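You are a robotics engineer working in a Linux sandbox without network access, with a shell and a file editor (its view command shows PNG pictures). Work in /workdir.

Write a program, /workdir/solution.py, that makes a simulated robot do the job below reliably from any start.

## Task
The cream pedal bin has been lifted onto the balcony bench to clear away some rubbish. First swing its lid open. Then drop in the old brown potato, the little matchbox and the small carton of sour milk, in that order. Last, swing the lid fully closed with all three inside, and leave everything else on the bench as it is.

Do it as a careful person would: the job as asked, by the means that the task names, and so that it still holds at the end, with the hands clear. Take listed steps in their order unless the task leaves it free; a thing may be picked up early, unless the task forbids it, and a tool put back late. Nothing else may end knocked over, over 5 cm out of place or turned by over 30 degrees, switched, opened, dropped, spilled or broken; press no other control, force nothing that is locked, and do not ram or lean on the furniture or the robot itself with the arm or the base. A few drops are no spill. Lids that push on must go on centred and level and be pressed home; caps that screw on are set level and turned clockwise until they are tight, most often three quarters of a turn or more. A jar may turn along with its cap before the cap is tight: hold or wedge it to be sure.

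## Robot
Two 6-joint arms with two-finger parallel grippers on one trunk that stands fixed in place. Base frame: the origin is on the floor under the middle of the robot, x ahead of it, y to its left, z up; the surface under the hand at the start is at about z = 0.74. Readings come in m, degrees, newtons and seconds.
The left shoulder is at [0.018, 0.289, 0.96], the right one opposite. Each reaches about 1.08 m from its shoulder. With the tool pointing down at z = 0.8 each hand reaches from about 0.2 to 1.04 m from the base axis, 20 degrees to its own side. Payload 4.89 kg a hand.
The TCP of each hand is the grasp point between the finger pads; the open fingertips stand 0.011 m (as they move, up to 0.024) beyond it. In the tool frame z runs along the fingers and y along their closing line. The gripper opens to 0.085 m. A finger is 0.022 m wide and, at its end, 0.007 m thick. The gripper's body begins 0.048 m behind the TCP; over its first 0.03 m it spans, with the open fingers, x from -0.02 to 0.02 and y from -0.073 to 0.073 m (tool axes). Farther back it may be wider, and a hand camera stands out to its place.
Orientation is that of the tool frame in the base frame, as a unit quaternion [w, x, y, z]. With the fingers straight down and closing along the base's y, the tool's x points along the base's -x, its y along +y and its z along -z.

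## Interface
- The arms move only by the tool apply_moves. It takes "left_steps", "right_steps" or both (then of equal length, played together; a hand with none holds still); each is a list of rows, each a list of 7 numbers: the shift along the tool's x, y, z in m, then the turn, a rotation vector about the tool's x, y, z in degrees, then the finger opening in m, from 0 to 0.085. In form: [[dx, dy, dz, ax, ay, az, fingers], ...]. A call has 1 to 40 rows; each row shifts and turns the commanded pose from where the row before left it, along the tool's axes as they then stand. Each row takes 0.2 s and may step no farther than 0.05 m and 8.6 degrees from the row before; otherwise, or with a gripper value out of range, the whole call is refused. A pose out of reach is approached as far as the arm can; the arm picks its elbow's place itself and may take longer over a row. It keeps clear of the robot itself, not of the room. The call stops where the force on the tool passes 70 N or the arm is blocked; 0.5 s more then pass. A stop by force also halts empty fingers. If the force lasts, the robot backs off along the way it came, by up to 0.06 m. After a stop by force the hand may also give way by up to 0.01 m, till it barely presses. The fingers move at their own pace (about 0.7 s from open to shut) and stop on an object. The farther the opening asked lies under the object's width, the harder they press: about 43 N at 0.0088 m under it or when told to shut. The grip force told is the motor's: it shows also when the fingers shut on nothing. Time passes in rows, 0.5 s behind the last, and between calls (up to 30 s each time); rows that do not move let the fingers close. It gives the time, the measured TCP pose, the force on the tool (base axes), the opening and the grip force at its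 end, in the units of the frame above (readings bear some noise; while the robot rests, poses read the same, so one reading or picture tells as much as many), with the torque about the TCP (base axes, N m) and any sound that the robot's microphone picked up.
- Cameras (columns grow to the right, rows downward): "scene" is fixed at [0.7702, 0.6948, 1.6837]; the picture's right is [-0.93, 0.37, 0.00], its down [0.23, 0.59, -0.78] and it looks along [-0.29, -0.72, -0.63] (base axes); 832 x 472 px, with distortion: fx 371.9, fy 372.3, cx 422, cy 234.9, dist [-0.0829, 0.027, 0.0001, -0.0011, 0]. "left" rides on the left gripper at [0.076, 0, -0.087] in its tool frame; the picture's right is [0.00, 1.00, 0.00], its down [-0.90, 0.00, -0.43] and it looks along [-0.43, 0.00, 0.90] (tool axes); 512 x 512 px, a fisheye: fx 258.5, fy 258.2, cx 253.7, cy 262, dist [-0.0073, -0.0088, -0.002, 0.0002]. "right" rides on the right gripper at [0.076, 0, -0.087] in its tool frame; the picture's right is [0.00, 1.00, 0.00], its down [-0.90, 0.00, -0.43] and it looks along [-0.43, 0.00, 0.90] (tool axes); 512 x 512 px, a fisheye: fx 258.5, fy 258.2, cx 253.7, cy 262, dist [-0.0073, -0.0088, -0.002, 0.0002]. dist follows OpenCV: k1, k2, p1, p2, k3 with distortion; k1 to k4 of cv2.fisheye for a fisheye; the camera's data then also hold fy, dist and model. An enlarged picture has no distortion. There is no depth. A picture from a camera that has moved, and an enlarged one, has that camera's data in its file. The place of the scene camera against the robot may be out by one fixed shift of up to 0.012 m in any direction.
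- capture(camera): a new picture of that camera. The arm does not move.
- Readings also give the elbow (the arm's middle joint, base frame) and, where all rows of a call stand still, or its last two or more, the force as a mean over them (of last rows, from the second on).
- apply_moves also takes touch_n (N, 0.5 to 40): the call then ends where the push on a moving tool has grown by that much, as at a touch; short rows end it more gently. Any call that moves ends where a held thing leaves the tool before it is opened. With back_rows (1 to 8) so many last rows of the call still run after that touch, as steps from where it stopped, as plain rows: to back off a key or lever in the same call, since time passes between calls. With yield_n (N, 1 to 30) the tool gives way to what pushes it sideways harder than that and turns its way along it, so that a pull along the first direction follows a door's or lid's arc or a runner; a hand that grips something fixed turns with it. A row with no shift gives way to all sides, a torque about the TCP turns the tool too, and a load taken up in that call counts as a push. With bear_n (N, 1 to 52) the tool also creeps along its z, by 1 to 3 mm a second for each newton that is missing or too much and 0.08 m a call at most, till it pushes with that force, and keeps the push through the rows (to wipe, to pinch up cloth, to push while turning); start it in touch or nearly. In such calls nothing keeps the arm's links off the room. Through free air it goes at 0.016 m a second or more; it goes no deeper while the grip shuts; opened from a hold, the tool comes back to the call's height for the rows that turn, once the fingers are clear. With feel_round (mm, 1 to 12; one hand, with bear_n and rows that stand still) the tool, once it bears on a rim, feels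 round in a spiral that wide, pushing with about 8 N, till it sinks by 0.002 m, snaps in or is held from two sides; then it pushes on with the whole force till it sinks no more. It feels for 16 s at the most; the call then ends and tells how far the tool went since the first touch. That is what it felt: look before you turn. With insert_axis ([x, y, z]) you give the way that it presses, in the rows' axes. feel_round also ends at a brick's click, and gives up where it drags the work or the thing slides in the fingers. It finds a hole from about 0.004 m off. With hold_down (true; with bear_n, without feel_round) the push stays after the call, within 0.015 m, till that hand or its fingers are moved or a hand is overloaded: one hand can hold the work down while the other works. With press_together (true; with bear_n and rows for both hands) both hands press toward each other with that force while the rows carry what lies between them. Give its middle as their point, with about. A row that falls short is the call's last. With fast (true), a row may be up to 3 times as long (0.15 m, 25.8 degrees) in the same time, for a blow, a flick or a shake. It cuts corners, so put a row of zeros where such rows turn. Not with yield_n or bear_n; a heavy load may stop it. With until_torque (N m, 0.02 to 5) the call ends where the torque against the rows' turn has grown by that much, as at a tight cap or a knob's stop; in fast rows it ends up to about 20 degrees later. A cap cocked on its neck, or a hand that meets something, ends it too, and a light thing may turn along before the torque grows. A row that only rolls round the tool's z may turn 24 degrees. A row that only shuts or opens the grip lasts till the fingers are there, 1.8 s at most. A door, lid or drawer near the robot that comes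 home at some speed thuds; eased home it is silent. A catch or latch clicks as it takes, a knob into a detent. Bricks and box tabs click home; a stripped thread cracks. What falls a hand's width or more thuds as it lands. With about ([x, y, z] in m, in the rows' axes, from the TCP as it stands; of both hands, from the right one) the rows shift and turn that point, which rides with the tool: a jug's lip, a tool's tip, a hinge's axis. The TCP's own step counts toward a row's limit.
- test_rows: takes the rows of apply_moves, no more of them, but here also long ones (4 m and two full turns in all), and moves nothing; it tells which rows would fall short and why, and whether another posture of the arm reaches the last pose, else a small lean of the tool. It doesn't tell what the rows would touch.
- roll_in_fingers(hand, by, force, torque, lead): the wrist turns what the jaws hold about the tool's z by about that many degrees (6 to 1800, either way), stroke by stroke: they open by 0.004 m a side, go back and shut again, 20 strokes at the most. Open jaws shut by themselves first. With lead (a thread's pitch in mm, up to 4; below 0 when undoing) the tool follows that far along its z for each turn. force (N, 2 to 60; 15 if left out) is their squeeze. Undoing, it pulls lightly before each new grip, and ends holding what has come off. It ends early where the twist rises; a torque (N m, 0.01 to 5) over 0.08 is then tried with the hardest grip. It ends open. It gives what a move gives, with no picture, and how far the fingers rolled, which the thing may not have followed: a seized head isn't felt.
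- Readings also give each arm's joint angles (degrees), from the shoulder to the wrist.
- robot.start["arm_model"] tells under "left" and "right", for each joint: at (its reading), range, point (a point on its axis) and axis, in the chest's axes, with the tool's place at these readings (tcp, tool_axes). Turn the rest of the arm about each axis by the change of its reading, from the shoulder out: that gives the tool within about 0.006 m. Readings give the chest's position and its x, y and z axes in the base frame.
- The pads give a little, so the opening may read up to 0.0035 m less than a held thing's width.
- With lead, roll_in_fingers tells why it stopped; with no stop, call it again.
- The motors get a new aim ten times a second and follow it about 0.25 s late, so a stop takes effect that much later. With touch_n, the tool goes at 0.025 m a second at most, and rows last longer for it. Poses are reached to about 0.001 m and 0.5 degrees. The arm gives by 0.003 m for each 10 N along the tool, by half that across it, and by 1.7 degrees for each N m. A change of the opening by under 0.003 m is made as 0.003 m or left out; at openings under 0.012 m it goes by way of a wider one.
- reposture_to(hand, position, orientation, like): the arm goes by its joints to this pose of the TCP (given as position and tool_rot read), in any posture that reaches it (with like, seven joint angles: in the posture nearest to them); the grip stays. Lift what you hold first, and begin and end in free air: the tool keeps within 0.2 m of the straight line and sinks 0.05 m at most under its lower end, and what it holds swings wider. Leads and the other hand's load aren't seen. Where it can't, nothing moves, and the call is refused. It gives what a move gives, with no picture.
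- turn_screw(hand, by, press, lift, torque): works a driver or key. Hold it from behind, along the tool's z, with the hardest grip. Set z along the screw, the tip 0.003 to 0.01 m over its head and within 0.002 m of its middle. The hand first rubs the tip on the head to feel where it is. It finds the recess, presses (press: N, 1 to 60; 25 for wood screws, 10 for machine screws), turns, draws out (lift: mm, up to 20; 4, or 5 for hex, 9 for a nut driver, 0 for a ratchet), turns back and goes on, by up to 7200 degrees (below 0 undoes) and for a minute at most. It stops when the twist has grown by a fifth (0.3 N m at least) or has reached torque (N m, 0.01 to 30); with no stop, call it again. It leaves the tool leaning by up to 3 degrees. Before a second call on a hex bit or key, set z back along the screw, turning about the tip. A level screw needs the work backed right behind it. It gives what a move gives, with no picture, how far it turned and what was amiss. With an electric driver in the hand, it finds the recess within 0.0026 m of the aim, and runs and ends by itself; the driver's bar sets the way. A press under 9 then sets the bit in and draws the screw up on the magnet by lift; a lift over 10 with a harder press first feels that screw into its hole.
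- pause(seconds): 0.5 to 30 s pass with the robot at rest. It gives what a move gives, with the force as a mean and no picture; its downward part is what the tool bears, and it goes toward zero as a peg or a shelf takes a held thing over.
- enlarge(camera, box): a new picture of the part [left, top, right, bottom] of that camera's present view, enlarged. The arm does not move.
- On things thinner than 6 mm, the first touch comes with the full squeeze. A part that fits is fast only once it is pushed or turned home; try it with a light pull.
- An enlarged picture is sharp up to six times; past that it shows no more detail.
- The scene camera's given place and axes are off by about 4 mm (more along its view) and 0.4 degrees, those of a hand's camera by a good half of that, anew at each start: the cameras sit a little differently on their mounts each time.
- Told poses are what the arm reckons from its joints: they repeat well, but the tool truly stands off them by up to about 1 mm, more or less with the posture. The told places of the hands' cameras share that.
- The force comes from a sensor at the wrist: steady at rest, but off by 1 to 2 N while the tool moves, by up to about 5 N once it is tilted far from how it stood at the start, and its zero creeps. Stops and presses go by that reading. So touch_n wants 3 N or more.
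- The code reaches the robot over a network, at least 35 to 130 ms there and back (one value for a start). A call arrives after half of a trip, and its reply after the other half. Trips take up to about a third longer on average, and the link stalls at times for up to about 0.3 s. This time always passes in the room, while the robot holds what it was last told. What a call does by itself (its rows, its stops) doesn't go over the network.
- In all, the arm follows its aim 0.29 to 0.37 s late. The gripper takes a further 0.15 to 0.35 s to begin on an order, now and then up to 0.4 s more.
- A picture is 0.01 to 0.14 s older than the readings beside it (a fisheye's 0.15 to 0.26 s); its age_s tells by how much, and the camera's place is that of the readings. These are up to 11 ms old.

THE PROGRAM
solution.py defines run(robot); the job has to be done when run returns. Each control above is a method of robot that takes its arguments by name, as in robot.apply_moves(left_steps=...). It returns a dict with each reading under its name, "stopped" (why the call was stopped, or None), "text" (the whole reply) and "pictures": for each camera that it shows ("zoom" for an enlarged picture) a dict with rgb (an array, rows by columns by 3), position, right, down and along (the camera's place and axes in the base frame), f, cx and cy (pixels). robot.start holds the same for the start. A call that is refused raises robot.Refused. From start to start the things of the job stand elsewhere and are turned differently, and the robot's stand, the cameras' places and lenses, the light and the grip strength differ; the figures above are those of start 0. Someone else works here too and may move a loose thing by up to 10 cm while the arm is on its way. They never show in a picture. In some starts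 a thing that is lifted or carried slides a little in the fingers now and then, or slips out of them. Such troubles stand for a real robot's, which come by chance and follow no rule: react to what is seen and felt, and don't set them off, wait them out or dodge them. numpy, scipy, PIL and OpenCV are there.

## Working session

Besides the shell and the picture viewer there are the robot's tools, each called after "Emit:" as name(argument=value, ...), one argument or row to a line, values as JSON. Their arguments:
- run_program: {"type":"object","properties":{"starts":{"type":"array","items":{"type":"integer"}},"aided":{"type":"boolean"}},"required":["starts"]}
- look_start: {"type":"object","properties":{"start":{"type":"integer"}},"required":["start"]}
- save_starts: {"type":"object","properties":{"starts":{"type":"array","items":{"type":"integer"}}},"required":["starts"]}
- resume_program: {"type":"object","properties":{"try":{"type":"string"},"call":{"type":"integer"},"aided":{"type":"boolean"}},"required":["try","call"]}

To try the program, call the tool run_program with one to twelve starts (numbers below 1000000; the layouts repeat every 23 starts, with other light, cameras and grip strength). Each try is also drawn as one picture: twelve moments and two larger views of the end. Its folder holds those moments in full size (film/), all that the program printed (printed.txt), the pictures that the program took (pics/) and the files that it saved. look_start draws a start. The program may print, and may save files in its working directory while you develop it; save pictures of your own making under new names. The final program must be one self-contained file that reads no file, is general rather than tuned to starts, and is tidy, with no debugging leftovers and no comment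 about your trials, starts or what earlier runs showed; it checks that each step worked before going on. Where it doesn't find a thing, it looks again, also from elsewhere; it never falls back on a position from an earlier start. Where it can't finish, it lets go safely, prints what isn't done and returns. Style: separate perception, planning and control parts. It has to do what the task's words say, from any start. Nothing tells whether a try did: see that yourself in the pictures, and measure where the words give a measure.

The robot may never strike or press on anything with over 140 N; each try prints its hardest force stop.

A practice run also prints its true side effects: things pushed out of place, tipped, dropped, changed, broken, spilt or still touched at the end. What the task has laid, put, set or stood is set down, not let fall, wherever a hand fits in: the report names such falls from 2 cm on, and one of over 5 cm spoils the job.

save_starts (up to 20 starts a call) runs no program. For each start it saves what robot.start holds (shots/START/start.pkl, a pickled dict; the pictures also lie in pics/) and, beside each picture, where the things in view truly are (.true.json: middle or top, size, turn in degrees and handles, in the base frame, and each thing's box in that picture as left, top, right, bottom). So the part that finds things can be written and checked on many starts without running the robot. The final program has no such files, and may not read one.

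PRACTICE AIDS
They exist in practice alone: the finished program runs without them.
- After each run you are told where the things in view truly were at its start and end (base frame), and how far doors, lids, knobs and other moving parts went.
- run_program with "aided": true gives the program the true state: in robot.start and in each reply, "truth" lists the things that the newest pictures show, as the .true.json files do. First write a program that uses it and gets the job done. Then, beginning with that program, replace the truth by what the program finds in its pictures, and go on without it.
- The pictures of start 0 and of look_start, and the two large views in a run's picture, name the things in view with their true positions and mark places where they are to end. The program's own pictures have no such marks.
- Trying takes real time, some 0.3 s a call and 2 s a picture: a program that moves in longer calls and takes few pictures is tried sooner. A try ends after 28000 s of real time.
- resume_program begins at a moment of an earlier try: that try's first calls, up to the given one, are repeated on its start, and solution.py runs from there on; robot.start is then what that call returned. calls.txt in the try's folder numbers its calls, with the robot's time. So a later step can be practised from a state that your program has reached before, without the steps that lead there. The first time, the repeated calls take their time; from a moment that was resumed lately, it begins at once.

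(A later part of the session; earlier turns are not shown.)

```bash
cd /workdir && sed -n 185,262p src/p2_plan.py && cat src/p3_hand.py
```

```text
        x, y, z = np.moveaxis(points, -1, 0)
        plate = solid_distance(x - 0.17, np.abs(y) - 0.6, z - 0.81)
        return np.minimum.reduce([
            least(np.minimum(room_distance(self.edge, points), plate)), least(self.clutter(points)),
            least(z - BENCH_Z, "bench"), least(bin_distance(self.bin, points, lid_angle), "lid"),
            sphere_gap(whole, self.other_arm) - 0.03, sphere_gap(joined(wrist, hand), upper) - 0.01,
            sphere_gap(hand, fore) + 0.01])

    def path_clearance(self, q, enough, **options):
        """Least gap so far along paths (n, steps, 6); a path is given up once it has less than `enough`."""
        gaps, so_far = np.empty(q.shape[:2]), np.ones(len(q))
        for step in range(q.shape[1]):
            alive = so_far > enough
            so_far[alive] = np.minimum(so_far[alive], self.clearance(q[alive, step], **options))
            gaps[:, step] = so_far
        return gaps

    @staticmethod
    def effort(q_a, q_b):
        """Roughly how far (m) the arm's parts travel between postures."""
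        return np.linalg.norm(np.radians(q_a - q_b) * (0.7, 0.7, 0.5, 0.3, 0.3, 0.1), axis=-1)

    def _keeps_off_floor(self, q):
        """What the hand holds is carried over the bench."""
        if self.load is None:
            return np.ones(q.shape[:-1], bool)
        return self.arm.pose(q)[0][..., 0] > self.edge + 0.02

    def _waypoints(self, q_start, q_goal, count, rng):
        """Random postures whose tool turns and stands about as at the route's two ends."""
        ends, rots = self.arm.pose(np.array([q_start, q_goal]))
        share = rng.random((count, 1))
        position = ends[0] * (1 - share) + ends[1] * share + rng.normal(0, 0.13, (count, 3)) + 0.05 * Z
        near_end = rng.random(count) < 0.3
        position[near_end] = (ends[rng.integers(2, size=count)] + rng.normal(0, 0.06, (count, 3)))[near_end]
        rot = self.arm.pose(q_start * (1 - share) + q_goal * share)[1]
        return self.arm.joints(position, Rotation.from_rotvec(rng.normal(0, 0.2, (count, 3))).as_matrix() @ rot)

    def route(self, q_start, q_goal):
        """Postures from start to goal, joined by straight lines in joint space; None if none is found."""
        rng = np.random.default_rng(0)
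        ends = np.array([q_start, q_goal])
        end_gaps = self.clearance(ends)
        for margin, count in ((0.04, 250), (0.025, 500), (0.012, 1200)):
            def is_free(a, b):
                q = np.linspace(a, b, 2 + int(self.effort(a, b) / 0.012))
                away = self.effort(q[:, None], ends)
                needed = np.minimum(margin, (end_gaps - 0.003 + 0.1 * away).min(1))
                return np.all((self.clearance(q) >= needed) & (self._keeps_off_floor(q) | (away.min(1) < 0.08)))

            if is_free(q_start, q_goal):
                return ends
            nodes = self._waypoints(q_start, q_goal, count, rng)
            nodes = nodes[self.clearance(nodes) >= margin]
            nodes = np.vstack([ends, nodes[self._keeps_off_floor(nodes)]])
            path = self._search(nodes, is_free)
            if path is not None:
                return nodes[path]
        return None

    def _search(self, nodes, is_free, budget=500):
        """A* from node 0 to node 1; an edge is checked only when it is about to be used."""
        cost = self.effort(nodes[:, None], nodes[None]) + 0.05
        queue, paths = [(0.0, 0.0, 0, None)], {}
        while queue and budget > 0:
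            _, so_far, node, parent = heapq.heappop(queue)
            if node in paths:
                continue
            if parent is not None:
                budget -= 1
                if not is_free(nodes[parent], nodes[node]):
                    continue
            paths[node] = paths.get(parent, []) + [node]
            if node == 1:
                return paths[node]
            for other in {1, *np.argsort(cost[node])[1:16]} - paths.keys():
                total = so_far + cost[node, other]
# ======================================================================================
# Control: moving the hands
# ======================================================================================

def check(stopped):
    if stopped:
        raise Trouble(stopped)


class Link:
    """The robot together with its latest readings."""

    def __init__(self, robot):
        self.robot = robot
        self.readings = robot.start

    def call(self, control, **arguments):
        try:
            reply = getattr(self.robot, control)(**arguments)
        except self.robot.Refused as refusal:
            raise Trouble(f"{control} was refused ({refusal})") from refusal
        if "left_position" in reply:
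            self.readings = reply
        return reply


class Hand:
    """Turns poses in the base frame into rows for one arm."""

    def __init__(self, link, side):
        self.link, self.side = link, side
        self.arm = Kinematics(side, link.robot.start)
        self.parked = self.arm.joints(np.array([0.36, 0.62 if side == "left" else -0.62, 1.25]), tool_axes(-Z, -X))
        self.opening = JAWS_OPEN
        self.load = None

    def reading(self, name):
        return self.link.readings[f"{self.side}_{name}"]

    @property
    def pose(self):
        w, *xyz = self.reading("tool_rot")
        return np.array(self.reading("position")), Rotation.from_quat([*xyz, w]).as_matrix()

    @property
    def joints(self):
        return self.arm.joints(*self.pose)

    @property
    def spheres(self):
        return self.spheres_at(self.joints)

    def spheres_at(self, q):
        hand = [gripper_spheres(self.opening), finger_spheres(self.opening)] + ([] if self.load is None else [self.load])
        return joined(*self.arm.links(q), placed(np.vstack(hand), *self.arm.pose(q)))

    def follow(self, positions, rots, **options):
        """Pass through the poses, one row each. Returns why the hand stopped early, or None."""
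        position, rot = self.pose
        rows = []
        for next_position, next_rot in zip(positions, rots):
            twist = Rotation.from_matrix(rot.T @ next_rot).as_rotvec(degrees=True)
            shift = next_position - position
            parts = int(max(np.linalg.norm(shift) / 0.048, np.linalg.norm(twist) / 8.4)) + 1
            for _ in range(parts):
                rows.append([*map(float, rot.T @ shift / parts), *map(float, twist / parts), float(self.opening)])
                rot = rot @ Rotation.from_rotvec(twist / parts, degrees=True).as_matrix()
            position = next_position
        for chunk in np.array_split(np.array(rows), -(-len(rows) // 40)):
            stopped = self.link.call("apply_moves", **{f"{self.side}_steps": chunk.tolist()}, **options)["stopped"]
            if self.load is not None and not self.holding:
                self.load = None
                return "it slipped out of the fingers"
            if stopped:
                return stopped
        if np.linalg.norm(self.pose[0] - position) > 0.008 or angle_between(self.pose[1], rot) > 3:
            return "the hand fell short of its aim"
        return None

    @staticmethod
    def eased(length):
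        """Shares of a move, one a row, that start and end gently; `length` counts full-speed rows."""
        speeds = np.r_[0.3, 0.65, np.ones(max(0, int(np.ceil(length - 1.9)))), 0.65, 0.3]
        return np.cumsum(speeds) / speeds.sum()

    def straight(self, position, rot=None, step=0.03, **options):
        start, start_rot = self.pose
        twist = Rotation.from_matrix(start_rot.T @ (start_rot if rot is None else rot)).as_rotvec()
        share = self.eased(max(np.linalg.norm(position - start) / step, np.degrees(np.linalg.norm(twist)) / 6))[:, None]
        rots = start_rot @ Rotation.from_rotvec(share * twist).as_matrix()
        return self.follow(start + share * (position - start), rots, **options)

    def along(self, route):
        """Follow a route of postures."""
        step = 0.045 if self.load is None else 0.035
        postures = []
        for a, b in zip(route, route[1:]):
            positions, rots = self.arm.pose(np.linspace(a, b, 11))
            length = 10 * max(np.linalg.norm(np.diff(positions, axis=0), axis=1).max() / step,
                              angle_between(rots[1:], rots[:-1]).max() / 8, np.abs(b - a).max() / 100)
            postures.append(a + self.eased(length)[:, None] * (b - a))
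        return self.follow(*self.arm.pose(np.vstack(postures)))

    def set_jaws(self, opening):
        self.opening = opening
        self.link.call("apply_moves", **{f"{self.side}_steps": [[0.0] * 6 + [float(opening)]] * 2})

    @property
    def holding(self):
        return self.reading("grasp_force") > 5 and self.reading("width") > max(self.opening + 0.001, 0.008)

    def grip(self, width, squeeze):
        """Shut on a thing of about that width, no harder than needed. Tells whether it is held."""
        self.set_jaws(width - squeeze)
        while not self.holding and self.opening > width - 0.018:
            self.set_jaws(max(self.opening - max(squeeze, 0.004), 0.0))
        return self.holding

    def let_go(self, opening):
        self.load = None
        self.set_jaws(opening)

    def picture(self):
        return self.link.call("capture", camera=self.side)["pictures"][self.side]
```

```bash
cd /workdir && cat src/p4_job.py
```

```text
# ======================================================================================
# Control: looking round and getting about
# ======================================================================================

SURVEY_SPOTS = {"right": ((0.02, -0.10), (0.44, -0.22), (0.36, -0.52), (0.02, -0.50)),
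                "left": ((0.02, 0.55), (0.44, 0.44), (0.02, 0.18))}      # behind the bench's edge, y
EYE_Z = 1.33


@dataclass
class Option:
    """A posture that a hand could go to, and the plan that begins there."""
    merit: float
    hand: Hand
    planner: Planner
    posture: np.ndarray
    plan: object = None


class Station:
    """The two hands, and what they have seen of the bench."""

    def __init__(self, robot):
        self.link = Link(robot)
        self.hands = [Hand(self.link, side) for side in ("right", "left")]
        self.edge = 0.2                         # until they are seen: the bench as near as can be,
        self.bin = Bin(3.0, 0.0, 0.0)           # the bin nowhere in reach,
        self.clutter = None                     # and tall things everywhere
        self.items = dict.fromkeys(RUBBISH)     # what is still to go into the bin, and where it was last seen
        self.contents = None

    def other(self, hand):
        return self.hands[hand is self.hands[0]]

    @property
    def carrier(self):
        return next((hand for hand in self.hands if hand.load is not None), None)

    @property
    def standing(self):
        return [item for item in self.items.values() if item is not None]

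    def planner(self, hand, taken=(), shrink=0.0):
        """A planner for that hand, with the other one parked."""
        if self.clutter is None:
            def clutter(points):
                return solid_distance(points[..., 2] - 1.14, self.edge + 0.1 - points[..., 0])
        else:
            standing = [item for item in self.standing if all(item is not each for each in taken)]
            clutter = self.clutter.distance_function(self.bin, standing, taken, shrink)
        other = self.other(hand)
        opening = JAWS_OPEN if hand.load is None else hand.reading("width")
        return Planner(hand.arm, self.edge, self.bin, clutter, other.spheres_at(other.parked), opening, hand.load)

    def go(self, options):
        """Go to the best option that has a free way, after the other hand has made room. None if none has."""
        for option in sorted(options, key=lambda option: -option.merit)[:8]:
            hand = option.hand
            route = option.planner.route(hand.joints, option.posture)
            if route is not None:
                self.park(self.other(hand))
                if hand.load is None:
                    hand.opening = option.planner.opening
                check(hand.along(route))
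                return option
        return None

    def park(self, hand):
        if Planner.effort(hand.joints, hand.parked) > 0.01:
            planner = replace(self.planner(hand), other_arm=self.other(hand).spheres, opening=hand.opening)
            route = planner.route(hand.joints, hand.parked)
            check(f"the {hand.side} hand has no free way back" if route is None else hand.along(route))

    def view(self, hand):
        view = View(hand.picture(), joined(*(each.spheres for each in self.hands)))
        if self.clutter is not None:
            self.clutter.carve(view)
        return view

    def look(self, eye, target, camera_yaw=180.0, hands=None):
        """A list with a view of the target from near the eye; empty if no hand gets there."""
        options = []
        for hand in hands or ([self.carrier] if self.carrier else self.hands):
            planner = self.planner(hand)
            options += [Option(-cost - 0.01 * planner.effort(hand.joints, q), hand, planner, q)
                        for cost, q in plan_views(planner, np.array(eye), np.array(target), camera_yaw)[:3]]
        option = self.go(options)
        return [self.view(option.hand)] if option else []

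    def get_bearings(self):
        """Find the bench and, roughly, the bin. Returns the views that it took."""
        spheres = joined(*(hand.spheres for hand in self.hands))
        views = [View(self.link.readings["pictures"][hand.side], spheres) for hand in self.hands]
        for hand in self.hands:
            if hand.arm.slack(hand.joints) < 8:                 # an arm that starts stretched out is bent first
                check(hand.straight(hand.pose[0] - 0.04 * Z, step=0.01))
        for y in (-0.3, 0.3, 0.0, None):
            edge = find_bench_edge(views)
            place = None if edge is None else spot_bin(views, edge)
            if place is not None:
                self.edge, self.bin = edge, Bin(*place, 0.0)
                return views
            if y is not None:
                views += self.look((0.35, y, 1.42), (0.55, y, BENCH_Z))
        raise Trouble("the bench and the bin are not to be seen")

    def survey(self, views=()):
        """Look the whole bench over; map the clutter and find the rubbish that is left on it."""
        views = list(views)
        for hand in self.hands:
            for behind, y in SURVEY_SPOTS[hand.side]:
                views += self.look((self.edge + behind, y, EYE_Z), (self.edge + 0.5 * behind + 0.15, 0.85 * y, BENCH_Z),
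                                   hands=[hand])
        self.clutter = Clutter(views, self.bin, self.edge)
        self.items = dict.fromkeys(self.items)
        for kind in self.items:
            self.items[kind] = find_item(kind, views, self.bin, self.edge, self.standing)
        return views

    def search(self, kind):
        """Survey the bench; where that doesn't show the item, look closely into its corners and round the bin."""
        self.survey()
        spots = [self.bin.foot + 0.24 * heading(angle) for angle in range(0, 360, 60)]
        spots += [np.array([self.edge + behind, y, BENCH_Z]) for behind in (0.12, 0.42) for y in (-0.7, -0.4, 0.45)]
        for spot in sorted(spots, key=lambda spot: spot[1]):
            if self.items[kind] is not None:
                break
            views = self.look(spot + 0.36 * Z, spot)
            if views:
                self.items[kind] = find_item(kind, views, self.bin, self.edge, self.standing, SURE_MATCH)
        return self.items[kind]

    def measure_bin(self, side_views=()):
        """Fit the bin and its lid to two views from above, turned against each other so that errors cancel."""
        for turned in (0, 40, -40, 80):
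            eye = self.bin.foot + (EYE_Z - BENCH_Z) * Z
            views = [view for yaw in (90, 270) for view in self.look(eye, eye - 0.25 * Z, yaw + turned)]
            found = fit_bin(views, side_views, self.bin)
            if found is None:
                continue
            was_beneath = np.linalg.norm(found.foot - self.bin.foot) < 0.04
            self.bin = found
            if was_beneath:
                return views
            side_views = ()
        raise Trouble("the bin is not to be seen clearly")

    def mouth_is_in_place(self, hand):
        """Whether the hand, held over the open bin, sees its mouth where it was measured."""
        return np.linalg.norm(place_top(self.view(hand), OPEN_TOP, self.bin.foot) - self.bin.foot[:2]) < 0.012


# ======================================================================================
# Control: the job, step by step
# ======================================================================================

class Job(Station):
    """Each step is checked, and tried again where it didn't work."""

    def __init__(self, robot):
        super().__init__(robot)
        self.hold = None                        # the grasp and the item of the latest pick

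    def do(self, steps):
        """Work through the job, striking each step from the list once it is seen to be done."""
        self.measure_bin(self.survey(self.get_bearings()))
        self.set_lid(LID_OPEN)
        steps.pop(0)
        for kind in RUBBISH:
            self.throw_away(kind)
            del self.items[kind]
            steps.pop(0)
        self.set_lid(0.0)
        steps.pop(0)

    def stand_down(self):
        """Put down whatever is still held and take the hands clear."""
        try:
            self.settle()
            if self.carrier:
                self.set_down(self.carrier, self.hold[1].centre)
            for hand in sorted(self.hands, key=lambda hand: -Planner.effort(hand.joints, hand.parked)):
                self.park(hand)
        except Trouble as trouble:
            print(f"The hands could not be cleared: {trouble}.")

    def settle(self):
        """Let things come to rest, and note whether a hand has lost its load."""
        self.link.call("pause", seconds=1.5)
        if self.carrier and not self.carrier.holding:
            self.carrier.load = None

    # ---- the lid

    def set_lid(self, goal):
        for _ in range(5):
            try:
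                self.swing_lid(goal)
            except Trouble as trouble:
                print(f"Lid: {trouble}.")
            self.settle()
            views = self.measure_bin()
            if abs(self.bin.lid - goal) < 9:
                self.contents = bin_contents(views, self.bin)
                return
        raise Trouble("the lid does not follow")

    def swing_options(self, shrink):
        for hand in self.hands:
            planner = self.planner(hand, shrink=shrink)
            for merit, swing in plan_swings(planner)[:60:12]:
                yield Option(merit, hand, replace(planner, opening=swing.gap + FORK_SPREAD),
                             hand.arm.joints(*swing.poses(self.bin, self.bin.lid, FORK_STANDOFF)), swing)

    def swing_lid(self, goal):
        """Slide the open jaws over the tab, lead the lid round its hinge, and draw them off again."""
        option = self.go(self.swing_options(0.0)) or self.go(self.swing_options(0.015))
        if option is None:
            self.survey()
            raise Trouble("no hand can reach the tab")
        hand, swing, start = option.hand, option.plan, self.bin.lid
        try:
            check(hand.straight(*swing.poses(self.bin, start), step=0.005, touch_n=4))
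            hand.set_jaws(swing.gap)
            stopped = hand.follow(*swing.poses(self.bin, swing_angles(start, goal)))
            if stopped:
                hand.follow(*swing.poses(self.bin, swing_angles(swing.angle_at(self.bin, hand.pose[0]), start)))
                raise Trouble(stopped)
            self.bin = replace(self.bin, lid=goal)
        finally:
            hand.set_jaws(swing.gap + FORK_SPREAD)
            hand.straight(*swing.poses(self.bin, self.bin.lid, FORK_STANDOFF), step=0.02)

    # ---- the rubbish

    def throw_away(self, kind):
        for attempt in range(8):
            hand = self.carrier or self.pick_up(kind)
            try:
                released = self.drop_in(hand, attempt)
            except Trouble as trouble:
                print(f"{kind.name.capitalize()}: {trouble}.")
                released = False
            self.settle()
            if not self.carrier and self.is_in_bin(kind, released):
                return
        raise Trouble(f"the {kind.name} does not get into the bin")

    def is_in_bin(self, kind, released):
        """Whether the item that has left the hand is in the bin; in doubt, the bench is looked over for it."""
        if self.items[kind] is not None:
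            return False
        contents = bin_contents(self.measure_bin(), self.bin)
        added = was_added(kind, self.contents, contents)
        if not (released and added):
            self.survey()
            on_bench = self.items[kind] is not None and self.items[kind].match > SURE_MATCH
            if on_bench or not (released or added):
                return False
        self.contents = contents
        return True

    def grasp_options(self, item, failed):
        """Grasps from which the item can be brought into the bin; failing those, any that can move it."""
        direct, others = [], []
        for shrink in (0.0, 0.008):
            for hand in self.hands:
                planner = self.planner(hand, [item], shrink)
                grasps = [(merit - 0.01 * sum(angle_between(grasp.rot, rot) < 20 for rot in failed), grasp)
                          for merit, grasp in plan_grasps(planner, item, hand.joints)]
                for merit, grasp in sorted(grasps, key=lambda entry: -entry[0])[:40:13]:
                    option = Option(merit, hand, replace(planner, opening=grasp.opening),
                                    hand.arm.joints(grasp.standoff, grasp.rot), grasp)
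                    drops = plan_drops(replace(option.planner, load=grasp.load(item)), option.posture)
                    if drops:
                        direct.append(replace(option, merit=merit + 0.1 * drops[0][0]))
                        break
                    others.append(option)
            if direct:
                return direct + [replace(option, merit=option.merit - 1) for option in others]
        return others

    def drag_options(self, item):
        for hand, shrink in itertools.product(self.hands, (0.004, 0.012)):
            planner = replace(self.planner(hand, [item], shrink), opening=0.0)
            for merit, drag in plan_drags(planner, item)[:2]:
                yield Option(merit - 2 * shrink, hand, planner, hand.arm.joints(drag.standoff, drag.rot), drag)

    def pick_up(self, kind):
        """Take the item, after a close look at how it lies now. Returns the hand that holds it."""
        failed, unconfirmed = [], None
        for attempt in range(12):
            item = self.items[kind] or self.search(kind)
            if item is None:
                raise Trouble(f"the {kind.name} is not to be seen")
            option = self.go(self.grasp_options(item, failed)) or self.go(self.drag_options(item))
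            if option is None:
                print(f"No hand gets at the {kind.name}.")
                self.items[kind] = None
                continue
            hand, grasp = option.hand, option.plan
            seen = follow_item(item, self.view(hand), self.bin, self.edge)
            if seen is None and unconfirmed is not None and item.match > SURE_MATCH and item.lies_like(unconfirmed, 2.0):
                seen = item                     # two surveys agree on it
            self.items[kind], unconfirmed = seen, item
            if seen is None or not seen.lies_like(item, min(1 + 0.4 * attempt, 2.0)):
                continue
            grasp = replace(grasp, position=grasp.position + seen.centre - item.centre)
            try:
                if not isinstance(grasp, Drag):
                    self.take(hand, grasp, seen, look_again=len(failed) < 3)
                    return hand
                self.drag(hand, grasp, seen)
            except Trouble as trouble:
                print(f"{kind.name.capitalize()}: {trouble}.")
                failed.append(grasp.rot)
        raise Trouble(f"the {kind.name} could not be picked up")

    def take(self, hand, grasp, item, look_again):
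        try:
            check(hand.straight(grasp.standoff, grasp.rot))
            check(hand.straight(grasp.position, grasp.rot, step=0.005, touch_n=5))
            if look_again and not still_lies_there(item, self.view(hand), self.bin, self.edge):
                raise Trouble("it is no longer between the fingers")
            if not hand.grip(grasp.width, item.kind.squeeze):
                raise Trouble("the fingers missed it")
        except Trouble:
            hand.set_jaws(grasp.opening)
            hand.straight(grasp.standoff, grasp.rot, step=0.02)
            raise
        hand.load, self.hold, self.items[item.kind] = grasp.load(item), (grasp, item), None

    def drag(self, hand, drag, item):
        """Draw an item that no grasp reaches into the open."""
        try:
            check(hand.straight(drag.standoff, drag.rot))
            check(hand.straight(drag.position + 0.005 * Z, drag.rot, step=0.005, touch_n=4))
            hand.straight(drag.position - 0.006 * Z, drag.rot, step=0.0005, touch_n=3)
            pressed = hand.pose[0] - 0.002 * Z
            check(hand.straight(pressed, drag.rot))
            check(hand.straight(pressed + drag.shift, drag.rot, step=0.004, touch_n=10))
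        finally:
            hand.straight(hand.pose[0] - GRASP_STANDOFF * drag.rot[:, 2], step=0.02)
        self.items[item.kind] = follow_item(replace(item, centre=item.centre + drag.shift), self.view(hand), self.bin, self.edge)

    def drop_in(self, hand, attempt):
        """Lift the item, lower it into the bin and let go. Tells whether it was let go there."""
        grasp, item = self.hold
        if hand.pose[0][2] < grasp.standoff[2] - 0.02:
            check(hand.straight(grasp.standoff, grasp.rot, step=0.02))
        planner = self.planner(hand, [item])
        opening = min(planner.opening + 0.025, JAWS_OPEN)
        option = self.go(Option(merit, hand, planner, hand.arm.joints(drop.entry, drop.rot), drop)
                         for merit, drop in plan_drops(replace(planner, opening=opening), hand.joints)[:40:5])
        if option is None:
            self.set_down(hand, np.array([self.edge + 0.15, 0.15 if hand.side == "right" else -0.15, BENCH_Z]))
            return False
        drop = option.plan
        if attempt < 2 and not self.mouth_is_in_place(hand):
            self.measure_bin()
            raise Trouble("the bin's mouth was not where expected")
        try:
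            stopped = hand.straight(drop.release, drop.rot, step=0.005, touch_n=6)
            if hand.load is not None and hand.pose[0][2] > max(RIM_Z, drop.release[2] + 0.01):
                raise Trouble(stopped)
            hand.let_go(opening)
        finally:
            hand.straight(drop.entry, drop.rot)
        return True

    def set_down(self, hand, toward):
        """Stand the held item on free wood near that place."""
        grasp, item = self.hold
        planner = self.planner(hand, [item])
        option = self.go(Option(merit, hand, planner, hand.arm.joints(place.standoff, place.rot), (place, lying))
                         for merit, place, lying in plan_set_downs(planner, grasp, item, toward))
        if option is None:
            raise Trouble(f"there is no free place for the {item.kind.name}")
        place, lying = option.plan
        try:
            hand.straight(place.position - 0.003 * Z, place.rot, step=0.004, touch_n=4)
            if hand.holding:
                self.items[item.kind] = lying
            hand.let_go(place.opening)
        finally:
            hand.straight(place.standoff, place.rot, step=0.02)


def run(robot):
    steps = ["open the lid", *(f"drop in the {kind.name}" for kind in RUBBISH), "shut the lid"]
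    job = Job(robot)
    try:
        job.do(steps)
    except Trouble as trouble:
        print(f"Giving up: {trouble}.")
    job.stand_down()
    print(f"Not done: {', '.join(steps)}." if steps else "Done: all three are in the bin and its lid is shut.")
```

```bash
cd /workdir && cat src/p1_see.py
```

```text
# ======================================================================================
# Perception: the bench, the bin, the rubbish and the clutter in the hand cameras' pictures
# ======================================================================================

def ramp(value, low, high):
    """0 at `low`, 1 at `high`, linear in between."""
    return np.clip((value - low) / (high - low), 0, 1)


def level_grid(xs, ys, z):
    return np.stack(np.broadcast_arrays(xs[:, None], ys[None, :], z), -1)


class View:
    """A fisheye picture. Colours are kept as ln(R/G), ln(G/B) and ln(G), less those of the bench's wood."""

    FIELD = 276                 # px from the centre within which the lens gives a usable picture

    def __init__(self, picture, robot_spheres):
        self.eye = np.array(picture["position"], float)
        self.axes = np.array([picture[name] for name in ("right", "down", "along")], float)
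        self.centre = np.array([picture["cx"], picture["cy"]])
        self.focal = np.array([picture["f"], picture["fy"]])
        self.lens = np.r_[picture["dist"][::-1], 1.0]
        rgb = np.asarray(picture["rgb"], np.float32)
        self.grey = cv2.GaussianBlur(rgb.mean(-1), (0, 0), 0.8)
        red, green, blue = np.moveaxis(np.log(cv2.GaussianBlur(rgb, (0, 0), 1.0) + 3), -1, 0)
        colour = np.stack([red - green, green - blue, green], -1)
        self.usable = self._not_robot(*robot_spheres)
        self.wood_colour = self._commonest_brown(colour[(self.usable > 0) & (green > 3.4)])
        self.colour = colour - self.wood_colour

    def _rays(self, pixels):
        offset = (pixels - self.centre) / self.focal
        bent = angle = np.linalg.norm(offset, axis=-1, keepdims=True) + 1e-9
        for _ in range(4):
            angle = bent / np.polyval(self.lens, angle ** 2)
        return np.concatenate([offset / bent * np.sin(angle), np.cos(angle)], -1) @ self.axes

    def _not_robot(self, centres, radii):
        rows, columns = self.grey.shape
        pixels = np.stack(np.meshgrid(np.arange(1.5, columns, 4), np.arange(1.5, rows, 4)), -1)
        offsets = centres - self.eye
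        distance = np.linalg.norm(offsets, axis=1)
        apart = distance > radii + 0.004
        grazing = np.sqrt(distance[apart] ** 2 - radii[apart] ** 2)
        hidden = (self._rays(pixels) @ offsets[apart].T > grazing).any(-1)
        hidden = ndimage.binary_dilation(ndimage.binary_closing(hidden, iterations=2) | hidden)
        usable = ~hidden & (np.linalg.norm(pixels - self.centre, axis=-1) < self.FIELD)
        return cv2.resize(usable.astype(np.float32), (columns, rows), interpolation=cv2.INTER_NEAREST)

    @staticmethod
    def _commonest_brown(colours):
        guess = np.array([0.28, 0.32])
        for reach in (0.15, 0.08, 0.06, 0.06):
            near = colours[np.linalg.norm(colours[:, :2] - guess, axis=1) < reach]
            if len(near) == 0:
                return np.r_[guess, 4.4].astype(np.float32)
            guess = np.median(near[:, :2], axis=0)
        return np.median(near, axis=0)

    def project(self, points):
        local = (points - self.eye) @ self.axes.T
        across = np.hypot(local[..., :1], local[..., 1:2]) + 1e-9
        angle = np.minimum(np.arctan2(across, local[..., 2:]), 1.5)
        return self.centre + self.focal * local[..., :2] / across * angle * np.polyval(self.lens, angle ** 2)

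    def sample(self, image, points):
        """The image's values where the points (at least two axes of them) appear."""
        pixels = self.project(points).astype(np.float32)
        values = cv2.remap(image, pixels.reshape(-1, *pixels.shape[-2:]), None, cv2.INTER_LINEAR)
        return values.reshape(points.shape[:-1] + image.shape[2:])

    @cached_property
    def wood(self):
        """1 where the bench's top shows, 0 elsewhere."""
        redder, yellower, lighter = np.moveaxis(self.colour, -1, 0)
        return (ramp(np.abs(yellower - 1.3 * redder), 0.13, 0.07) * ramp(np.abs(redder), 0.17, 0.11)
                * ramp(np.abs(lighter + 0.2), 1.1, 0.8))

    @cached_property
    def pale(self):
        """1 where something light and colourless shows, such as the bin."""
        redder, _, lighter = np.moveaxis(self.colour, -1, 0)
        return ramp(redder, -0.10, -0.16) * ramp(redder, -0.48, -0.40) * ramp(lighter, -0.3, 0.1)

    @cached_property
    def foliage(self):
        """1 on and between green leaves."""
        redder, yellower, lighter = np.moveaxis(self.colour, -1, 0)
        leaf = ((redder < -0.36) & (yellower > -0.15) & (lighter < 0.6)).astype(np.float32)
        return cv2.dilate(cv2.morphologyEx(leaf, cv2.MORPH_CLOSE, np.ones((9, 9))), np.ones((5, 5)))


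def find_bench_edge(views):
    """x of the bench's front edge, told from where the wood ends toward the wall."""
    xs = np.arange(0.0, 1.3, 0.002)
    grid = level_grid(xs, np.arange(-0.65, 0.65, 0.01), BENCH_Z)
    seen = sum(view.sample(view.usable, grid) for view in views).sum(1)
    wood = sum(view.sample(view.wood * view.usable, grid) for view in views).sum(1) / (seen + 1)
    depth = round(BENCH_DEPTH / 0.002)
    back = np.arange(depth, len(xs) - 30)
    total = np.cumsum(wood)
    whole = (total[back] - total[back - depth]) / depth
    ending = (2 * total[back] - total[back - 30] - total[back + 30]) / 30
    best = np.argmax(whole + ending)
    if whole[best] < 0.3 or ending[best] < 0.2:
        return None
    return xs[back[best]] - BENCH_DEPTH


def spot_bin(views, edge):
    """Rough x, y of the shut bin's axis: where its foot, body and lid all fit the pictures."""
    step = 0.005
    xs, ys = edge + np.arange(-0.1, BENCH_DEPTH + 0.1, step), np.arange(-0.8, 0.8, step)
    radius = np.hypot(*np.mgrid[-30:31, -30:31]) * step
    disc, ring = radius < BIN_RADIUS - 0.003, np.abs(radius - BIN_RADIUS - 0.013) < 0.01

    def share(image_of, z, shape):
        grid, kernel = level_grid(xs, ys, z), shape.astype(np.float32) / shape.sum()
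        found = sum(view.sample(image_of(view) * view.usable, grid) for view in views)
        seen = sum(view.sample(view.usable, grid) for view in views)
        return cv2.filter2D(found, -1, kernel) / (cv2.filter2D(seen, -1, kernel) + 0.02)

    def bright(view):
        return view.pale * ramp(view.colour[..., 2], 0.6, 1.0)

    score = (share(lambda view: 1 - view.wood, BENCH_Z, disc) + share(lambda view: view.wood, BENCH_Z, ring)
             + share(lambda view: view.pale, (BENCH_Z + RIM_Z) / 2, disc) + share(bright, RIM_Z + 0.02, disc))
    score[np.abs(xs - edge - BENCH_DEPTH / 2) > BENCH_DEPTH / 2 - 0.1] = 0
    i, j = np.unravel_index(np.argmax(score), score.shape)
    return (xs[i], ys[j]) if score[i, j] > 2.2 else None


@dataclass(frozen=True)
class Top:
    """The circle that the bin shows from above."""
    radius: float
    z: float
    outward_step: int           # +1 where the picture gets lighter outward across it, -1 where darker


SHUT_TOP, OPEN_TOP = Top(LID_RADIUS, HINGE_Z + 0.005, -1), Top(BIN_INNER_RADIUS + 0.003, RIM_Z, 1)
ROUND_TOP = heading(np.arange(0, 360, 3.0))


def spot_top(view, guess):
    """Whether the view shows the light lid or the dark mouth, and about where."""
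    offsets = np.arange(-0.3, 0.301, 0.005)
    grid = level_grid(guess.x + offsets, guess.y + offsets, RIM_Z)
    radius = np.hypot(*np.mgrid[-32:33, -32:33]) * 0.005
    disc, ring = np.float32(radius < BIN_INNER_RADIUS), np.float32(np.abs(radius - BIN_RADIUS - 0.015) < 0.01)
    light = view.sample(view.colour[..., 2] * view.usable, grid)
    contrast = cv2.matchTemplate(light, disc / disc.sum() - ring / ring.sum(), cv2.TM_CCORR)
    i, j = np.unravel_index(np.argmax(np.abs(contrast)), contrast.shape)
    return SHUT_TOP if contrast[i, j] > 0 else OPEN_TOP, grid[32 + i, 32 + j]


def place_top(view, top, near):
    """x, y within 0.04 m of `near` at which the circle lies on the most edges."""
    shifts = np.arange(-0.04, 0.041, 0.002)
    middles = level_grid(near[0] + shifts, near[1] + shifts, top.z).reshape(-1, 3)
    inner, outer = (view.sample(np.sqrt(view.grey), middles[:, None] + ROUND_TOP * (top.radius + step))
                    for step in (-0.003, 0.002))
    return middles[np.argmax(np.tanh(top.outward_step * (outer - inner)).clip(0).sum(1)), :2]


def fit_top(view, top, near):
    """The circle's middle, and its apparent radius as a share of the true one; None if it doesn't show clearly."""
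    circle = np.r_[place_top(view, top, near), top.radius]
    for reach in (0.006, 0.003):
        points = np.r_[circle[:2], top.z] + ROUND_TOP[:, None] * (circle[2] + np.arange(-reach, reach, 0.0005))[:, None]
        profiles = top.outward_step * view.sample(np.sqrt(view.grey), points)
        slope = ndimage.gaussian_filter1d(profiles, 1.5, axis=1, order=1, mode="nearest")
        clear = (view.sample(view.usable, points).min(1) > 0.5) & (slope.max(1) > 0.06)
        if clear.mean() < 0.4:
            return None
        outline = points[np.arange(len(points)), slope.argmax(1)][clear, :2]
        fit = optimize.least_squares(lambda c: np.linalg.norm(outline - c[:2], axis=1) - c[2], circle,
                                     loss="cauchy", f_scale=0.0006)
        circle = fit.x
    if np.sum(np.abs(fit.fun) < 0.001) < 0.4 * len(ROUND_TOP) or abs(circle[2] - top.radius) > 0.006:
        return None
    return np.r_[circle[:2], top.z], circle[2] / top.radius


def edge_contrast(view, inside, outside):
    """The colours at the inner points, and how clearly (0 to 1) and whether each pair of points is seen to differ."""
    colours = [view.sample(view.colour, points) for points in (inside, outside)]
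    seen = view.sample(view.usable, outside) * view.sample(view.usable, inside)
    return colours[0], np.tanh(np.linalg.norm((colours[1] - colours[0]) * (2, 2, 1), axis=-1) / 0.25) * seen, seen


def find_tab(views, x, y):
    """Direction of the shut lid's tab, an evenly grey plate beside the lid; None if there is no clear one."""
    facings = np.arange(0.0, 360.0)
    front, side = heading(facings)[:, None], heading(facings + 90)[:, None]
    outline = np.array([(TAB_REACH, v, 1, 0) for v in np.linspace(-0.026, 0.026, 12)]
                       + [(u, s * (TAB_HALF_WIDTH - 0.17 * (u - 0.13)), 0, s)
                          for s in (-1, 1) for u in np.linspace(0.127, 0.139, 4)])
    inside, outside = ((x, y, HINGE_Z + 0.005) + front * spots[:, :1] + side * spots[:, 1:]
                       for spots in (outline[:, :2] + step * outline[:, 2:] for step in (-0.003, 0.003)))
    score, weight = 0.0, 0.2
    for view in views:
        colour, contrast, seen = edge_contrast(view, inside, outside)
        plate = np.median(colour, axis=1, keepdims=True)
        even = ramp(np.linalg.norm((colour - plate) * (2, 2, 1), axis=-1), 0.5, 0.1)
        grey = ramp(np.abs(plate[..., 0] + 0.32), 0.22, 0.14)
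        score, weight = score + np.mean(even * grey * contrast, axis=1), weight + seen.mean(1)
    score = ndimage.gaussian_filter1d(score / weight, 1.0, mode="wrap")
    best = np.argmax(score)
    next_best = score[np.abs((facings - facings[best] + 180) % 360 - 180) > 25].max()
    return Bin(x, y, facings[best]) if score[best] > max(0.4, next_best + 0.08) else None


def find_open_lid(views, x, y):
    """The open bin whose lid's outline fits the views best; None if none fits."""
    angles = np.arange(82.0, LID_OPEN + 1.5)
    round_lid = heading(np.arange(0, 360, 4.0))

    def fit(facing):
        candidate = Bin(x, y, facing)
        axes = candidate.lid_axes(angles)
        inside, outside = (candidate.hinge + (LID_RADIUS * X + (LID_RADIUS + step) * round_lid - 0.002 * Z)
                           @ np.swapaxes(axes, 1, 2) for step in (-0.004, 0.004))
        score, weight = 0.0, 5.0
        for view in views:
            colour, contrast, seen = edge_contrast(view, inside, outside)
            cream = ramp(np.abs(colour[..., 0] + 0.22), 0.2, 0.12) * ramp(colour[..., 2], -0.5, -0.1)
            score, weight = score + np.sum(cream * contrast, axis=1), weight + seen.sum(1)
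        return np.max(score / weight), facing, angles[np.argmax(score / weight)]

    _, roughly, _ = max(map(fit, np.arange(0.0, 360.0, 2.0)))
    score, facing, angle = max(map(fit, roughly + np.arange(-2.0, 2.1, 0.5)))
    return Bin(x, y, facing, min(angle, LID_OPEN)) if score > 0.4 else None


def fit_bin(top_views, side_views, guess):
    """The bin, shut or open, from views from above; None if it isn't seen clearly."""
    spots = [(view, *spot_top(view, guess)) for view in top_views]
    fits = [(view, top, *fit) for view, top, near in spots if (fit := fit_top(view, top, near))]
    if len({top for _, top, _, _ in fits}) != 1:
        return None
    middle = np.mean([centre for _, _, centre, _ in fits], axis=0)
    if any(np.linalg.norm(centre - middle) > 0.01 for _, _, centre, _ in fits):
        return None
    for view, _, centre, scale in fits:
        view.eye = middle + (view.eye - centre) / scale         # takes out the camera's own error
    views = [view for view, *_ in fits]
    if fits[0][1] is SHUT_TOP:
        return find_tab(3 * views + list(side_views), *middle[:2])
    return find_open_lid(views, *middle[:2])


def bin_contents(views, pedal_bin):
    """A plan of the open bin's floor: how many times lighter and yellower than the bare floor each spot is."""
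    offsets = np.arange(-0.11, 0.111, 0.002)
    plan = level_grid(offsets, offsets, 0.03)
    points = pedal_bin.foot + plan @ turn(Z, pedal_bin.facing).T
    floor = np.linalg.norm(plan[..., :2], axis=-1) < 0.11
    plans = [view.sample(cv2.GaussianBlur(view.colour @ np.float32([2, 1, 1]), (0, 0), 1.0), points) for view in views]
    return np.exp(np.mean([each - np.quantile(each[floor], 0.25) for each in plans], axis=0)) * floor


def was_added(kind, before, after):
    """Whether the later plan of the bin's floor has a new patch, large enough for that piece of rubbish."""
    lighter = (after > 1.8) & (after > 1.4 * ndimage.maximum_filter(before, 5))
    length, width, _ = kind.rests[0]
    return ndimage.binary_opening(lighter, np.ones((3, 3))).sum() * 0.002 ** 2 > 0.25 * length * width


def tint_of(kind, view):
    """1 where the picture has the colour of that piece of rubbish."""
    redder, yellower, lighter = np.moveaxis(view.colour, -1, 0)
    wood = view.wood * view.usable
    lighter = lighter - cv2.blur(lighter * wood, (61, 61)) / (cv2.blur(wood, (61, 61)) + 0.02)
    if kind is POTATO:
        tan = ramp(np.abs(redder + 0.07), 0.17, 0.12) * ramp(np.abs(yellower - 0.11), 0.22, 0.15)
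        return tan * ramp(yellower - 1.3 * redder, 0.06, 0.13) * ramp(lighter, 1.1, 0.9)
    if kind is MATCHBOX:
        yellow_or_glaring = np.maximum(ramp(yellower, -0.27, -0.19), ramp(view.grey, 225, 245))
        label = yellow_or_glaring * ramp(lighter, 0.15, 0.45)
        return cv2.morphologyEx(label, cv2.MORPH_CLOSE, np.ones((7, 7)))        # with its print
    white = ramp(redder + yellower, -0.18, -0.32) * ramp(np.abs(yellower + 0.31), 0.33, 0.25)
    return white * ramp(lighter, -0.3, 0.0)


def in_sight(view, pedal_bin, points):
    """1 where the camera sees the points past the robot, the bin and its lid."""
    ray = points - view.eye
    offset = (pedal_bin.foot - view.eye)[:2]
    below_top = (RIM_Z + (0.0 if pedal_bin.lid else 0.02) - view.eye[2]) / np.minimum(ray[..., 2], -1e-6)
    nearest = np.clip(ray[..., :2] @ offset / (np.sum(ray[..., :2] ** 2, -1) + 1e-9), np.clip(below_top, 0, 1), 1)
    clear = np.linalg.norm(nearest[..., None] * ray[..., :2] - offset, axis=-1) > BIN_RADIUS + 0.004
    out, _, up = pedal_bin.lid_axes().T
    middle = pedal_bin.hinge + LID_RADIUS * out + 0.01 * up - view.eye
    crossing = np.clip(middle @ up / (ray @ up + 1e-9), 0, 1)
    clear &= np.linalg.norm(crossing[..., None] * ray - middle, axis=-1) > LID_RADIUS + 0.01
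    return view.sample(view.usable, points) * clear


def over_bench(view, points, edge):
    """Where the camera's rays through the points meet the bench's plane, and whether that is on the bench."""
    ray = points - view.eye
    hits = view.eye + ray * (BENCH_Z - view.eye[2]) / np.minimum(ray[..., 2:], -1e-3)
    return hits, np.abs(hits[..., 0] - edge - BENCH_DEPTH / 2) < BENCH_DEPTH / 2 - 0.01


def tint_evidence(view, tint, points, pedal_bin, edge):
    """Whether the points are seen, and how much their tint says for being inside an item and for ringing it.

    Against the floor, the wall or the bin, which are pale themselves, a tint says little.
    """
    seen = in_sight(view, pedal_bin, points)
    hits, on_bench = over_bench(view, points, edge)
    telling = on_bench * in_sight(view, pedal_bin, hits)
    tinted = view.sample(tint, points) * seen + 0.3 * (1 - seen)
    return seen, *(np.minimum(tinted, most + telling).astype(np.float32) for most in (0.75, 0.3))


def beyond_silhouette(item, points, eye, step, half):
    """How far each spot of the level plane through the item's middle lies outside the points, as seen from `eye`."""
    ray = points - eye
    flat = (eye + ray * (item.centre[2] - eye[2]) / ray[:, 2:] - item.centre)[:, :2]
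    normals = heading(np.arange(0, 360, 22.5) + item.yaw)[:, :2]
    offsets = np.arange(-half, half + 1, dtype=np.float32) * step
    sides = np.c_[normals, -(flat @ normals.T).max(0)] if item.kind.rounded else ConvexHull(flat).equations
    a, b, c = sides.T.astype(np.float32)[..., None, None]
    return ((a * offsets[:, None] + c) + b * offsets).max(0)


def silhouette(item, eye, step, half):
    """Masks in that plane: where the item should show its colour, and a ring round it."""
    beyond = beyond_silhouette(item, item.outline, eye, step, half)
    blur = 0.006 * float(np.linalg.norm(eye - item.centre))
    inside, ring = ramp(beyond, 0.001, -0.001), ramp(np.abs(beyond - blur - 0.005), 0.005, 0.003)
    if item.kind is MATCHBOX:                   # its two strikers are dark
        normal = turn(Z, item.yaw)[:, item.size.index(MATCHBOX.rests[0][1])]
        height = (eye - item.centre) @ normal
        if abs(height) > MATCHBOX.rests[0][1] / 2 + 0.005:
            striker = item.outline[(item.outline - item.centre) @ normal * height > 0]
            inside = inside * np.maximum(ramp(beyond_silhouette(item, striker, eye, step, half), -0.001, 0.001), 0.1)
    return inside / inside.sum(), ring / ring.sum()


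def match_item(guess, yaws, tinted_views, pedal_bin, edge, step, reach):
    """Move and turn the guess to where its silhouettes are filled with its colour and not ringed by it."""
    half, shifts = int((0.75 * np.linalg.norm(guess.size) + 0.015) / step), int(reach / step)
    offsets = np.arange(-half - shifts, half + shifts + 1) * step
    grid = level_grid(guess.centre[0] + offsets, guess.centre[1] + offsets, guess.centre[2])
    score, weight = np.zeros((len(yaws), 2 * shifts + 1, 2 * shifts + 1)), 1e-6
    ranges = [np.linalg.norm(view.eye - guess.centre) for view, _ in tinted_views]
    for distance, (view, tint) in zip(ranges, tinted_views):
        seen, filling, ringing = tint_evidence(view, tint, grid, pedal_bin, edge)
        share_seen = cv2.matchTemplate(seen, silhouette(guess, view.eye, step, half)[0], cv2.TM_CCORR)
        counts = (min(ranges) / distance) ** 2 * ramp(share_seen, 0.6, 0.9)
        if counts.max() < 0.1:
            continue
        weight = weight + counts
        for k, yaw in enumerate(yaws):
            inside, ring = silhouette(replace(guess, yaw=yaw), view.eye, step, half)
            score[k] += counts * (cv2.matchTemplate(filling, inside, cv2.TM_CCORR)
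                                  - cv2.matchTemplate(ringing, ring, cv2.TM_CCORR))
    score /= np.maximum(weight, 0.3)
    k, i, j = np.unravel_index(np.argmax(score), score.shape)
    return replace(guess, centre=grid[half + i, half + j], yaw=yaws[k], match=score[k, i, j])


def likely_places(kind, tinted_views, pedal_bin, edge, count=5):
    """x, y of the spots on the bench that look most like a lone patch of the item's colour."""
    step = 0.005
    xs, ys = edge + np.arange(-0.08, BENCH_DEPTH + 0.08, step), np.arange(-1.0, 0.8, step)
    grid = level_grid(xs, ys, BENCH_Z + kind.rests[0][2] / 2)
    width = np.mean(kind.rests[0]) / step
    score, weight = 0.0, 0.5
    for view, tint in tinted_views:
        seen, filling, ringing = tint_evidence(view, tint, grid, pedal_bin, edge)
        score = score + seen * (cv2.GaussianBlur(filling, (0, 0), 0.25 * width) - cv2.GaussianBlur(ringing, (0, 0), 0.9 * width))
        weight = weight + seen
    score = score / weight * (np.abs(xs - edge - BENCH_DEPTH / 2) < BENCH_DEPTH / 2)[:, None]
    peaks = np.argwhere((score == ndimage.maximum_filter(score, 9)) & (score > 0.05))
    return [grid[i, j, :2] for i, j in sorted(peaks, key=lambda p: -score[tuple(p)])[:count]]


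FAIR_MATCH, SURE_MATCH = 0.58, 0.68


def find_item(kind, views, pedal_bin, edge, others=(), least=FAIR_MATCH):
    """That piece of rubbish on the bench, apart from the `others`; None if nothing matches it well enough."""
    tinted_views = [(view, tint_of(kind, view)) for view in views]
    found = [match_item(Item(kind, np.r_[place, BENCH_Z + size[2] / 2], 0.0, size), np.arange(0, 180, 15),
                        tinted_views, pedal_bin, edge, 0.003, 0.025)
             for place in likely_places(kind, tinted_views, pedal_bin, edge) for size in kind.rests]
    found = [item for item in found if all(other.beside(item.centre) > 0.003 for other in others)]
    if not found:
        return None
    best = max(found, key=lambda item: item.match + 0.08 * (item.size == kind.rests[0]))
    best = match_item(best, best.yaw + np.arange(-12, 13, 3), tinted_views, pedal_bin, edge, 0.001, 0.005)
    return best if best.match > least else None


def follow_item(item, view, pedal_bin, edge, reach=0.13):
    """The item in a close view: still lying the same side up, within `reach` of where it was. None if it isn't."""
    tinted_views = [(view, tint_of(item.kind, view))]
    near = match_item(item, item.yaw + np.arange(-12, 13, 3), tinted_views, pedal_bin, edge, 0.001, 0.012)
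    if near.match > SURE_MATCH:
        return near
    rough = match_item(item, np.arange(0, 180, 10), tinted_views, pedal_bin, edge, 0.003, reach)
    moved = match_item(rough, rough.yaw + np.arange(-9, 10, 3), tinted_views, pedal_bin, edge, 0.001, 0.005)
    best = max(near, moved, key=lambda found: found.match)
    return best if best.match > FAIR_MATCH else None


def still_lies_there(item, view, pedal_bin, edge):
    """Whether a view from the open jaws round the item has it in its place."""
    return match_item(item, [item.yaw], [(view, tint_of(item.kind, view))], pedal_bin, edge, 0.002, 0.012).match > 0.35


class Clutter:
    """Whatever stands on the bench, as the space through which no picture has shown wood.

    Round the bin too much is hidden for that, so tall things count there only where leaves are seen.
    """

    STEP = 0.01
    LOW_LAYERS = 15
    WELL_SEEN = 0.62            # to either side of the robot

    def __init__(self, views, pedal_bin, edge):
        self.edge = edge
        self.corner = np.array([edge - 0.095, -1.095, BENCH_Z + 0.005])
        self.cells = self.corner + self.STEP * np.stack(np.mgrid[:74, :200, :40], -1)
        self.empty = np.zeros(self.cells.shape[:3], bool)
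        high = self.cells[:, :, self.LOW_LAYERS:]
        seen = leafy = 0.0
        for view in views:
            self.carve(view)
            sight = in_sight(view, pedal_bin, high)
            seen, leafy = seen + sight, leafy + sight * view.sample(view.foliage, high)
        self.leaves = (leafy > 0.6 * seen) & (leafy > 1.5)

    def carve(self, view):
        wood = cv2.erode((cv2.medianBlur(view.wood, 3) > 0.5) * view.usable, np.ones((3, 3)))
        self.empty |= (view.sample(wood, self.cells) > 0.9) & over_bench(view, self.cells, self.edge)[1]

    def heights(self, pedal_bin):
        """Filled cells in each column. A thing grows from its foot upward, with little overhang."""
        x, y, _ = np.moveaxis(self.cells[:, :, 0], -1, 0)
        beside_bin = np.hypot(x - pedal_bin.x, y - pedal_bin.y) > BIN_RADIUS + 0.015
        filled = ~self.empty & beside_bin[..., None]
        filled[..., self.LOW_LAYERS:] &= (np.abs(y) > self.WELL_SEEN)[..., None]
        filled[..., self.LOW_LAYERS:] |= self.leaves
        square = np.ones((3, 3), bool)
        on_bench = np.abs(x - self.edge - BENCH_DEPTH / 2) < BENCH_DEPTH / 2 - 0.015
        layer = ndimage.binary_opening(filled[..., 0] & on_bench, square[1:, 1:])
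        room = ndimage.binary_dilation(layer, square, iterations=3)
        heights = layer.astype(int)
        for k in range(1, filled.shape[2]):
            layer = ndimage.binary_dilation(layer, square) & room & filled[..., k]
            heights[layer] = k + 1
        tall = np.where(heights > self.LOW_LAYERS + 5, heights, 0)
        return np.maximum(heights, ndimage.grey_dilation(tall, footprint=np.hypot(*np.mgrid[-2:3, -2:3]) < 2.5))

    def distance_function(self, pedal_bin, standing=(), taken=(), shrink=0.0):
        """points -> distance to the clutter, with the items `standing` in it and those `taken` left out.

        For tight places, `shrink` takes that much off every thing and frees the room seen under overhangs.
        """
        heights, plan = self.heights(pedal_bin), self.cells[:, :, 0]
        for item in taken:
            heights[(item.beside(plan) < 0.012) & (heights <= self.LOW_LAYERS)] = 0
        free = np.arange(self.cells.shape[2] + 8) >= heights[..., None]
        if shrink:
            free[..., :self.LOW_LAYERS] |= self.empty[..., :self.LOW_LAYERS]
        for item in taken:
            free[item.beside(plan) < 0.012, :int(item.size[2] / self.STEP) + 2] = True
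        for item in standing:
            free[item.beside(plan) < 0.003, :int(item.size[2] / self.STEP) + 1] = False
        field = ndimage.distance_transform_edt(free) - ndimage.distance_transform_edt(~free) + ~free

        def distance(points):
            index = (points - self.corner) / self.STEP
            inside = np.clip(index, 0, np.subtract(field.shape, 1))
            steps = ndimage.map_coordinates(field, np.moveaxis(inside, -1, 0), order=1)
            return (steps + np.linalg.norm(index - inside, axis=-1)) * self.STEP + shrink

        return distance
```

```bash
cd /workdir && ls runs/016_start9 runs/016_start9/film && sed -n 85,100p runs/016_start9/calls.txt | cut -c1-220 && cat t31.py && sed -n 160,186p src/p2_plan.py
```

```text
runs/016_start9:
calls.txt
film
film.png
log.txt
pics
printed.txt
solution.py
view_005_survey.pkl
view_007_survey.pkl
view_009_survey.pkl
view_011_survey.pkl
view_014_survey.pkl
view_016_survey.pkl
view_018_survey.pkl
view_020_measure_bin.pkl
view_022_measure_bin.pkl
view_025_pick_up.pkl
view_030_pick_up.pkl
view_037_drag.pkl
view_039_pick_up.pkl
view_044_pick_up.pkl
view_051_drag.pkl
view_053_pick_up.pkl
view_060_drag.pkl
view_062_pick_up.pkl
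view_070_pick_up.pkl
view_077_drag.pkl
view_079_pick_up.pkl
view_085_mouth_is_in_place.pkl
view_092_measure_bin.pkl
view_094_measure_bin.pkl

runs/016_start9/film:
00_215s.png
01_229s.png
02_258s.png
03_274s.png
04_309s.png
05_330s.png
06_370s.png
07_392s.png
08_441s.png
09_469s.png
10_521s.png
11_521s.png
85 273.8 s apply_moves
86 273.9 s capture
87 281.0 s apply_moves
88 281.0 s capture
89 292.1 s apply_moves
90 298.5 s apply_moves
91 298.5 s capture
92 300.2 s apply_moves
93 306.6 s apply_moves
94 308.8 s apply_moves
95 312.8 s apply_moves
96 312.9 s capture
97 314.5 s apply_moves
98 319.9 s apply_moves
99 322.0 s apply_moves
100 323.5 s apply_moves
from lib import *
V=run_views('016_start9'); W=[v for v in V if 'survey' in v.name]; B=V[9].bin; e=V[9].edge
pic=pickle.load(open([v.name for v in V if 'pick_up' in v.name][0],'rb'))[0]
pos,R=tool_of(pic); C=Clutter(W[:7],B,e); P=planner_for('left',C,B)
q=P.arm.joints(np.array([.6898,.3124,.8054]),R); print(q.round(1),R.round(2))
for name,(c,r) in zip(('upper','fore','wrist'),P.arm.links(q)):
    for p,rr in zip(c,r): print(name,p.round(3),'clutter %.3f bin %.3f room %.3f bench %.3f'%(P.clutter(p[None])[0]-rr,bin_distance(B,p[None])[0]-rr,room_distance(e,p[None])[0]-rr,p[2]-rr-.74))
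    clutter: object             # function: points -> distance to the things on the bench
    other_arm: tuple            # spheres
    opening: float = JAWS_OPEN
    load: np.ndarray = None     # spheres of what the hand holds, in the tool frame

    def clearance(self, q, lid_angle=None, fingers_touch=None):
        """Least gap (m) at postures q. `fingers_touch` ("lid", "bench") exempts the pads from that."""
        usable = self.arm.slack(q) >= 0
        lid_angle = np.broadcast_to(self.bin.lid if lid_angle is None else lid_angle, usable.shape)[usable]
        q, gaps = q[usable], np.full(usable.shape, -1.0)
        gaps[usable] = np.concatenate([[]] + [self._gaps(q[i:i + 150], lid_angle[i:i + 150], fingers_touch)
                                              for i in range(0, len(q), 150)])
        return gaps

    def _gaps(self, q, lid_angle, fingers_touch):
        position, rot = self.arm.pose(q)
        upper, fore, wrist = self.arm.links(q)
        tips = finger_spheres(self.opening)
        tips = tips if self.load is None else np.vstack([tips, self.load])
        hand = placed(np.vstack([gripper_spheres(self.opening), tips]), position, rot)
        points, radii = whole = joined((upper[0][:, 3:], upper[1][3:]), fore, wrist, hand)
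        pads = np.arange(len(radii)) >= len(radii) - len(tips)

        def least(distance, exempt=""):
            return np.where(pads & (exempt == fingers_touch), 1.0, distance - radii).min(-1)

        x, y, z = np.moveaxis(points, -1, 0)
```

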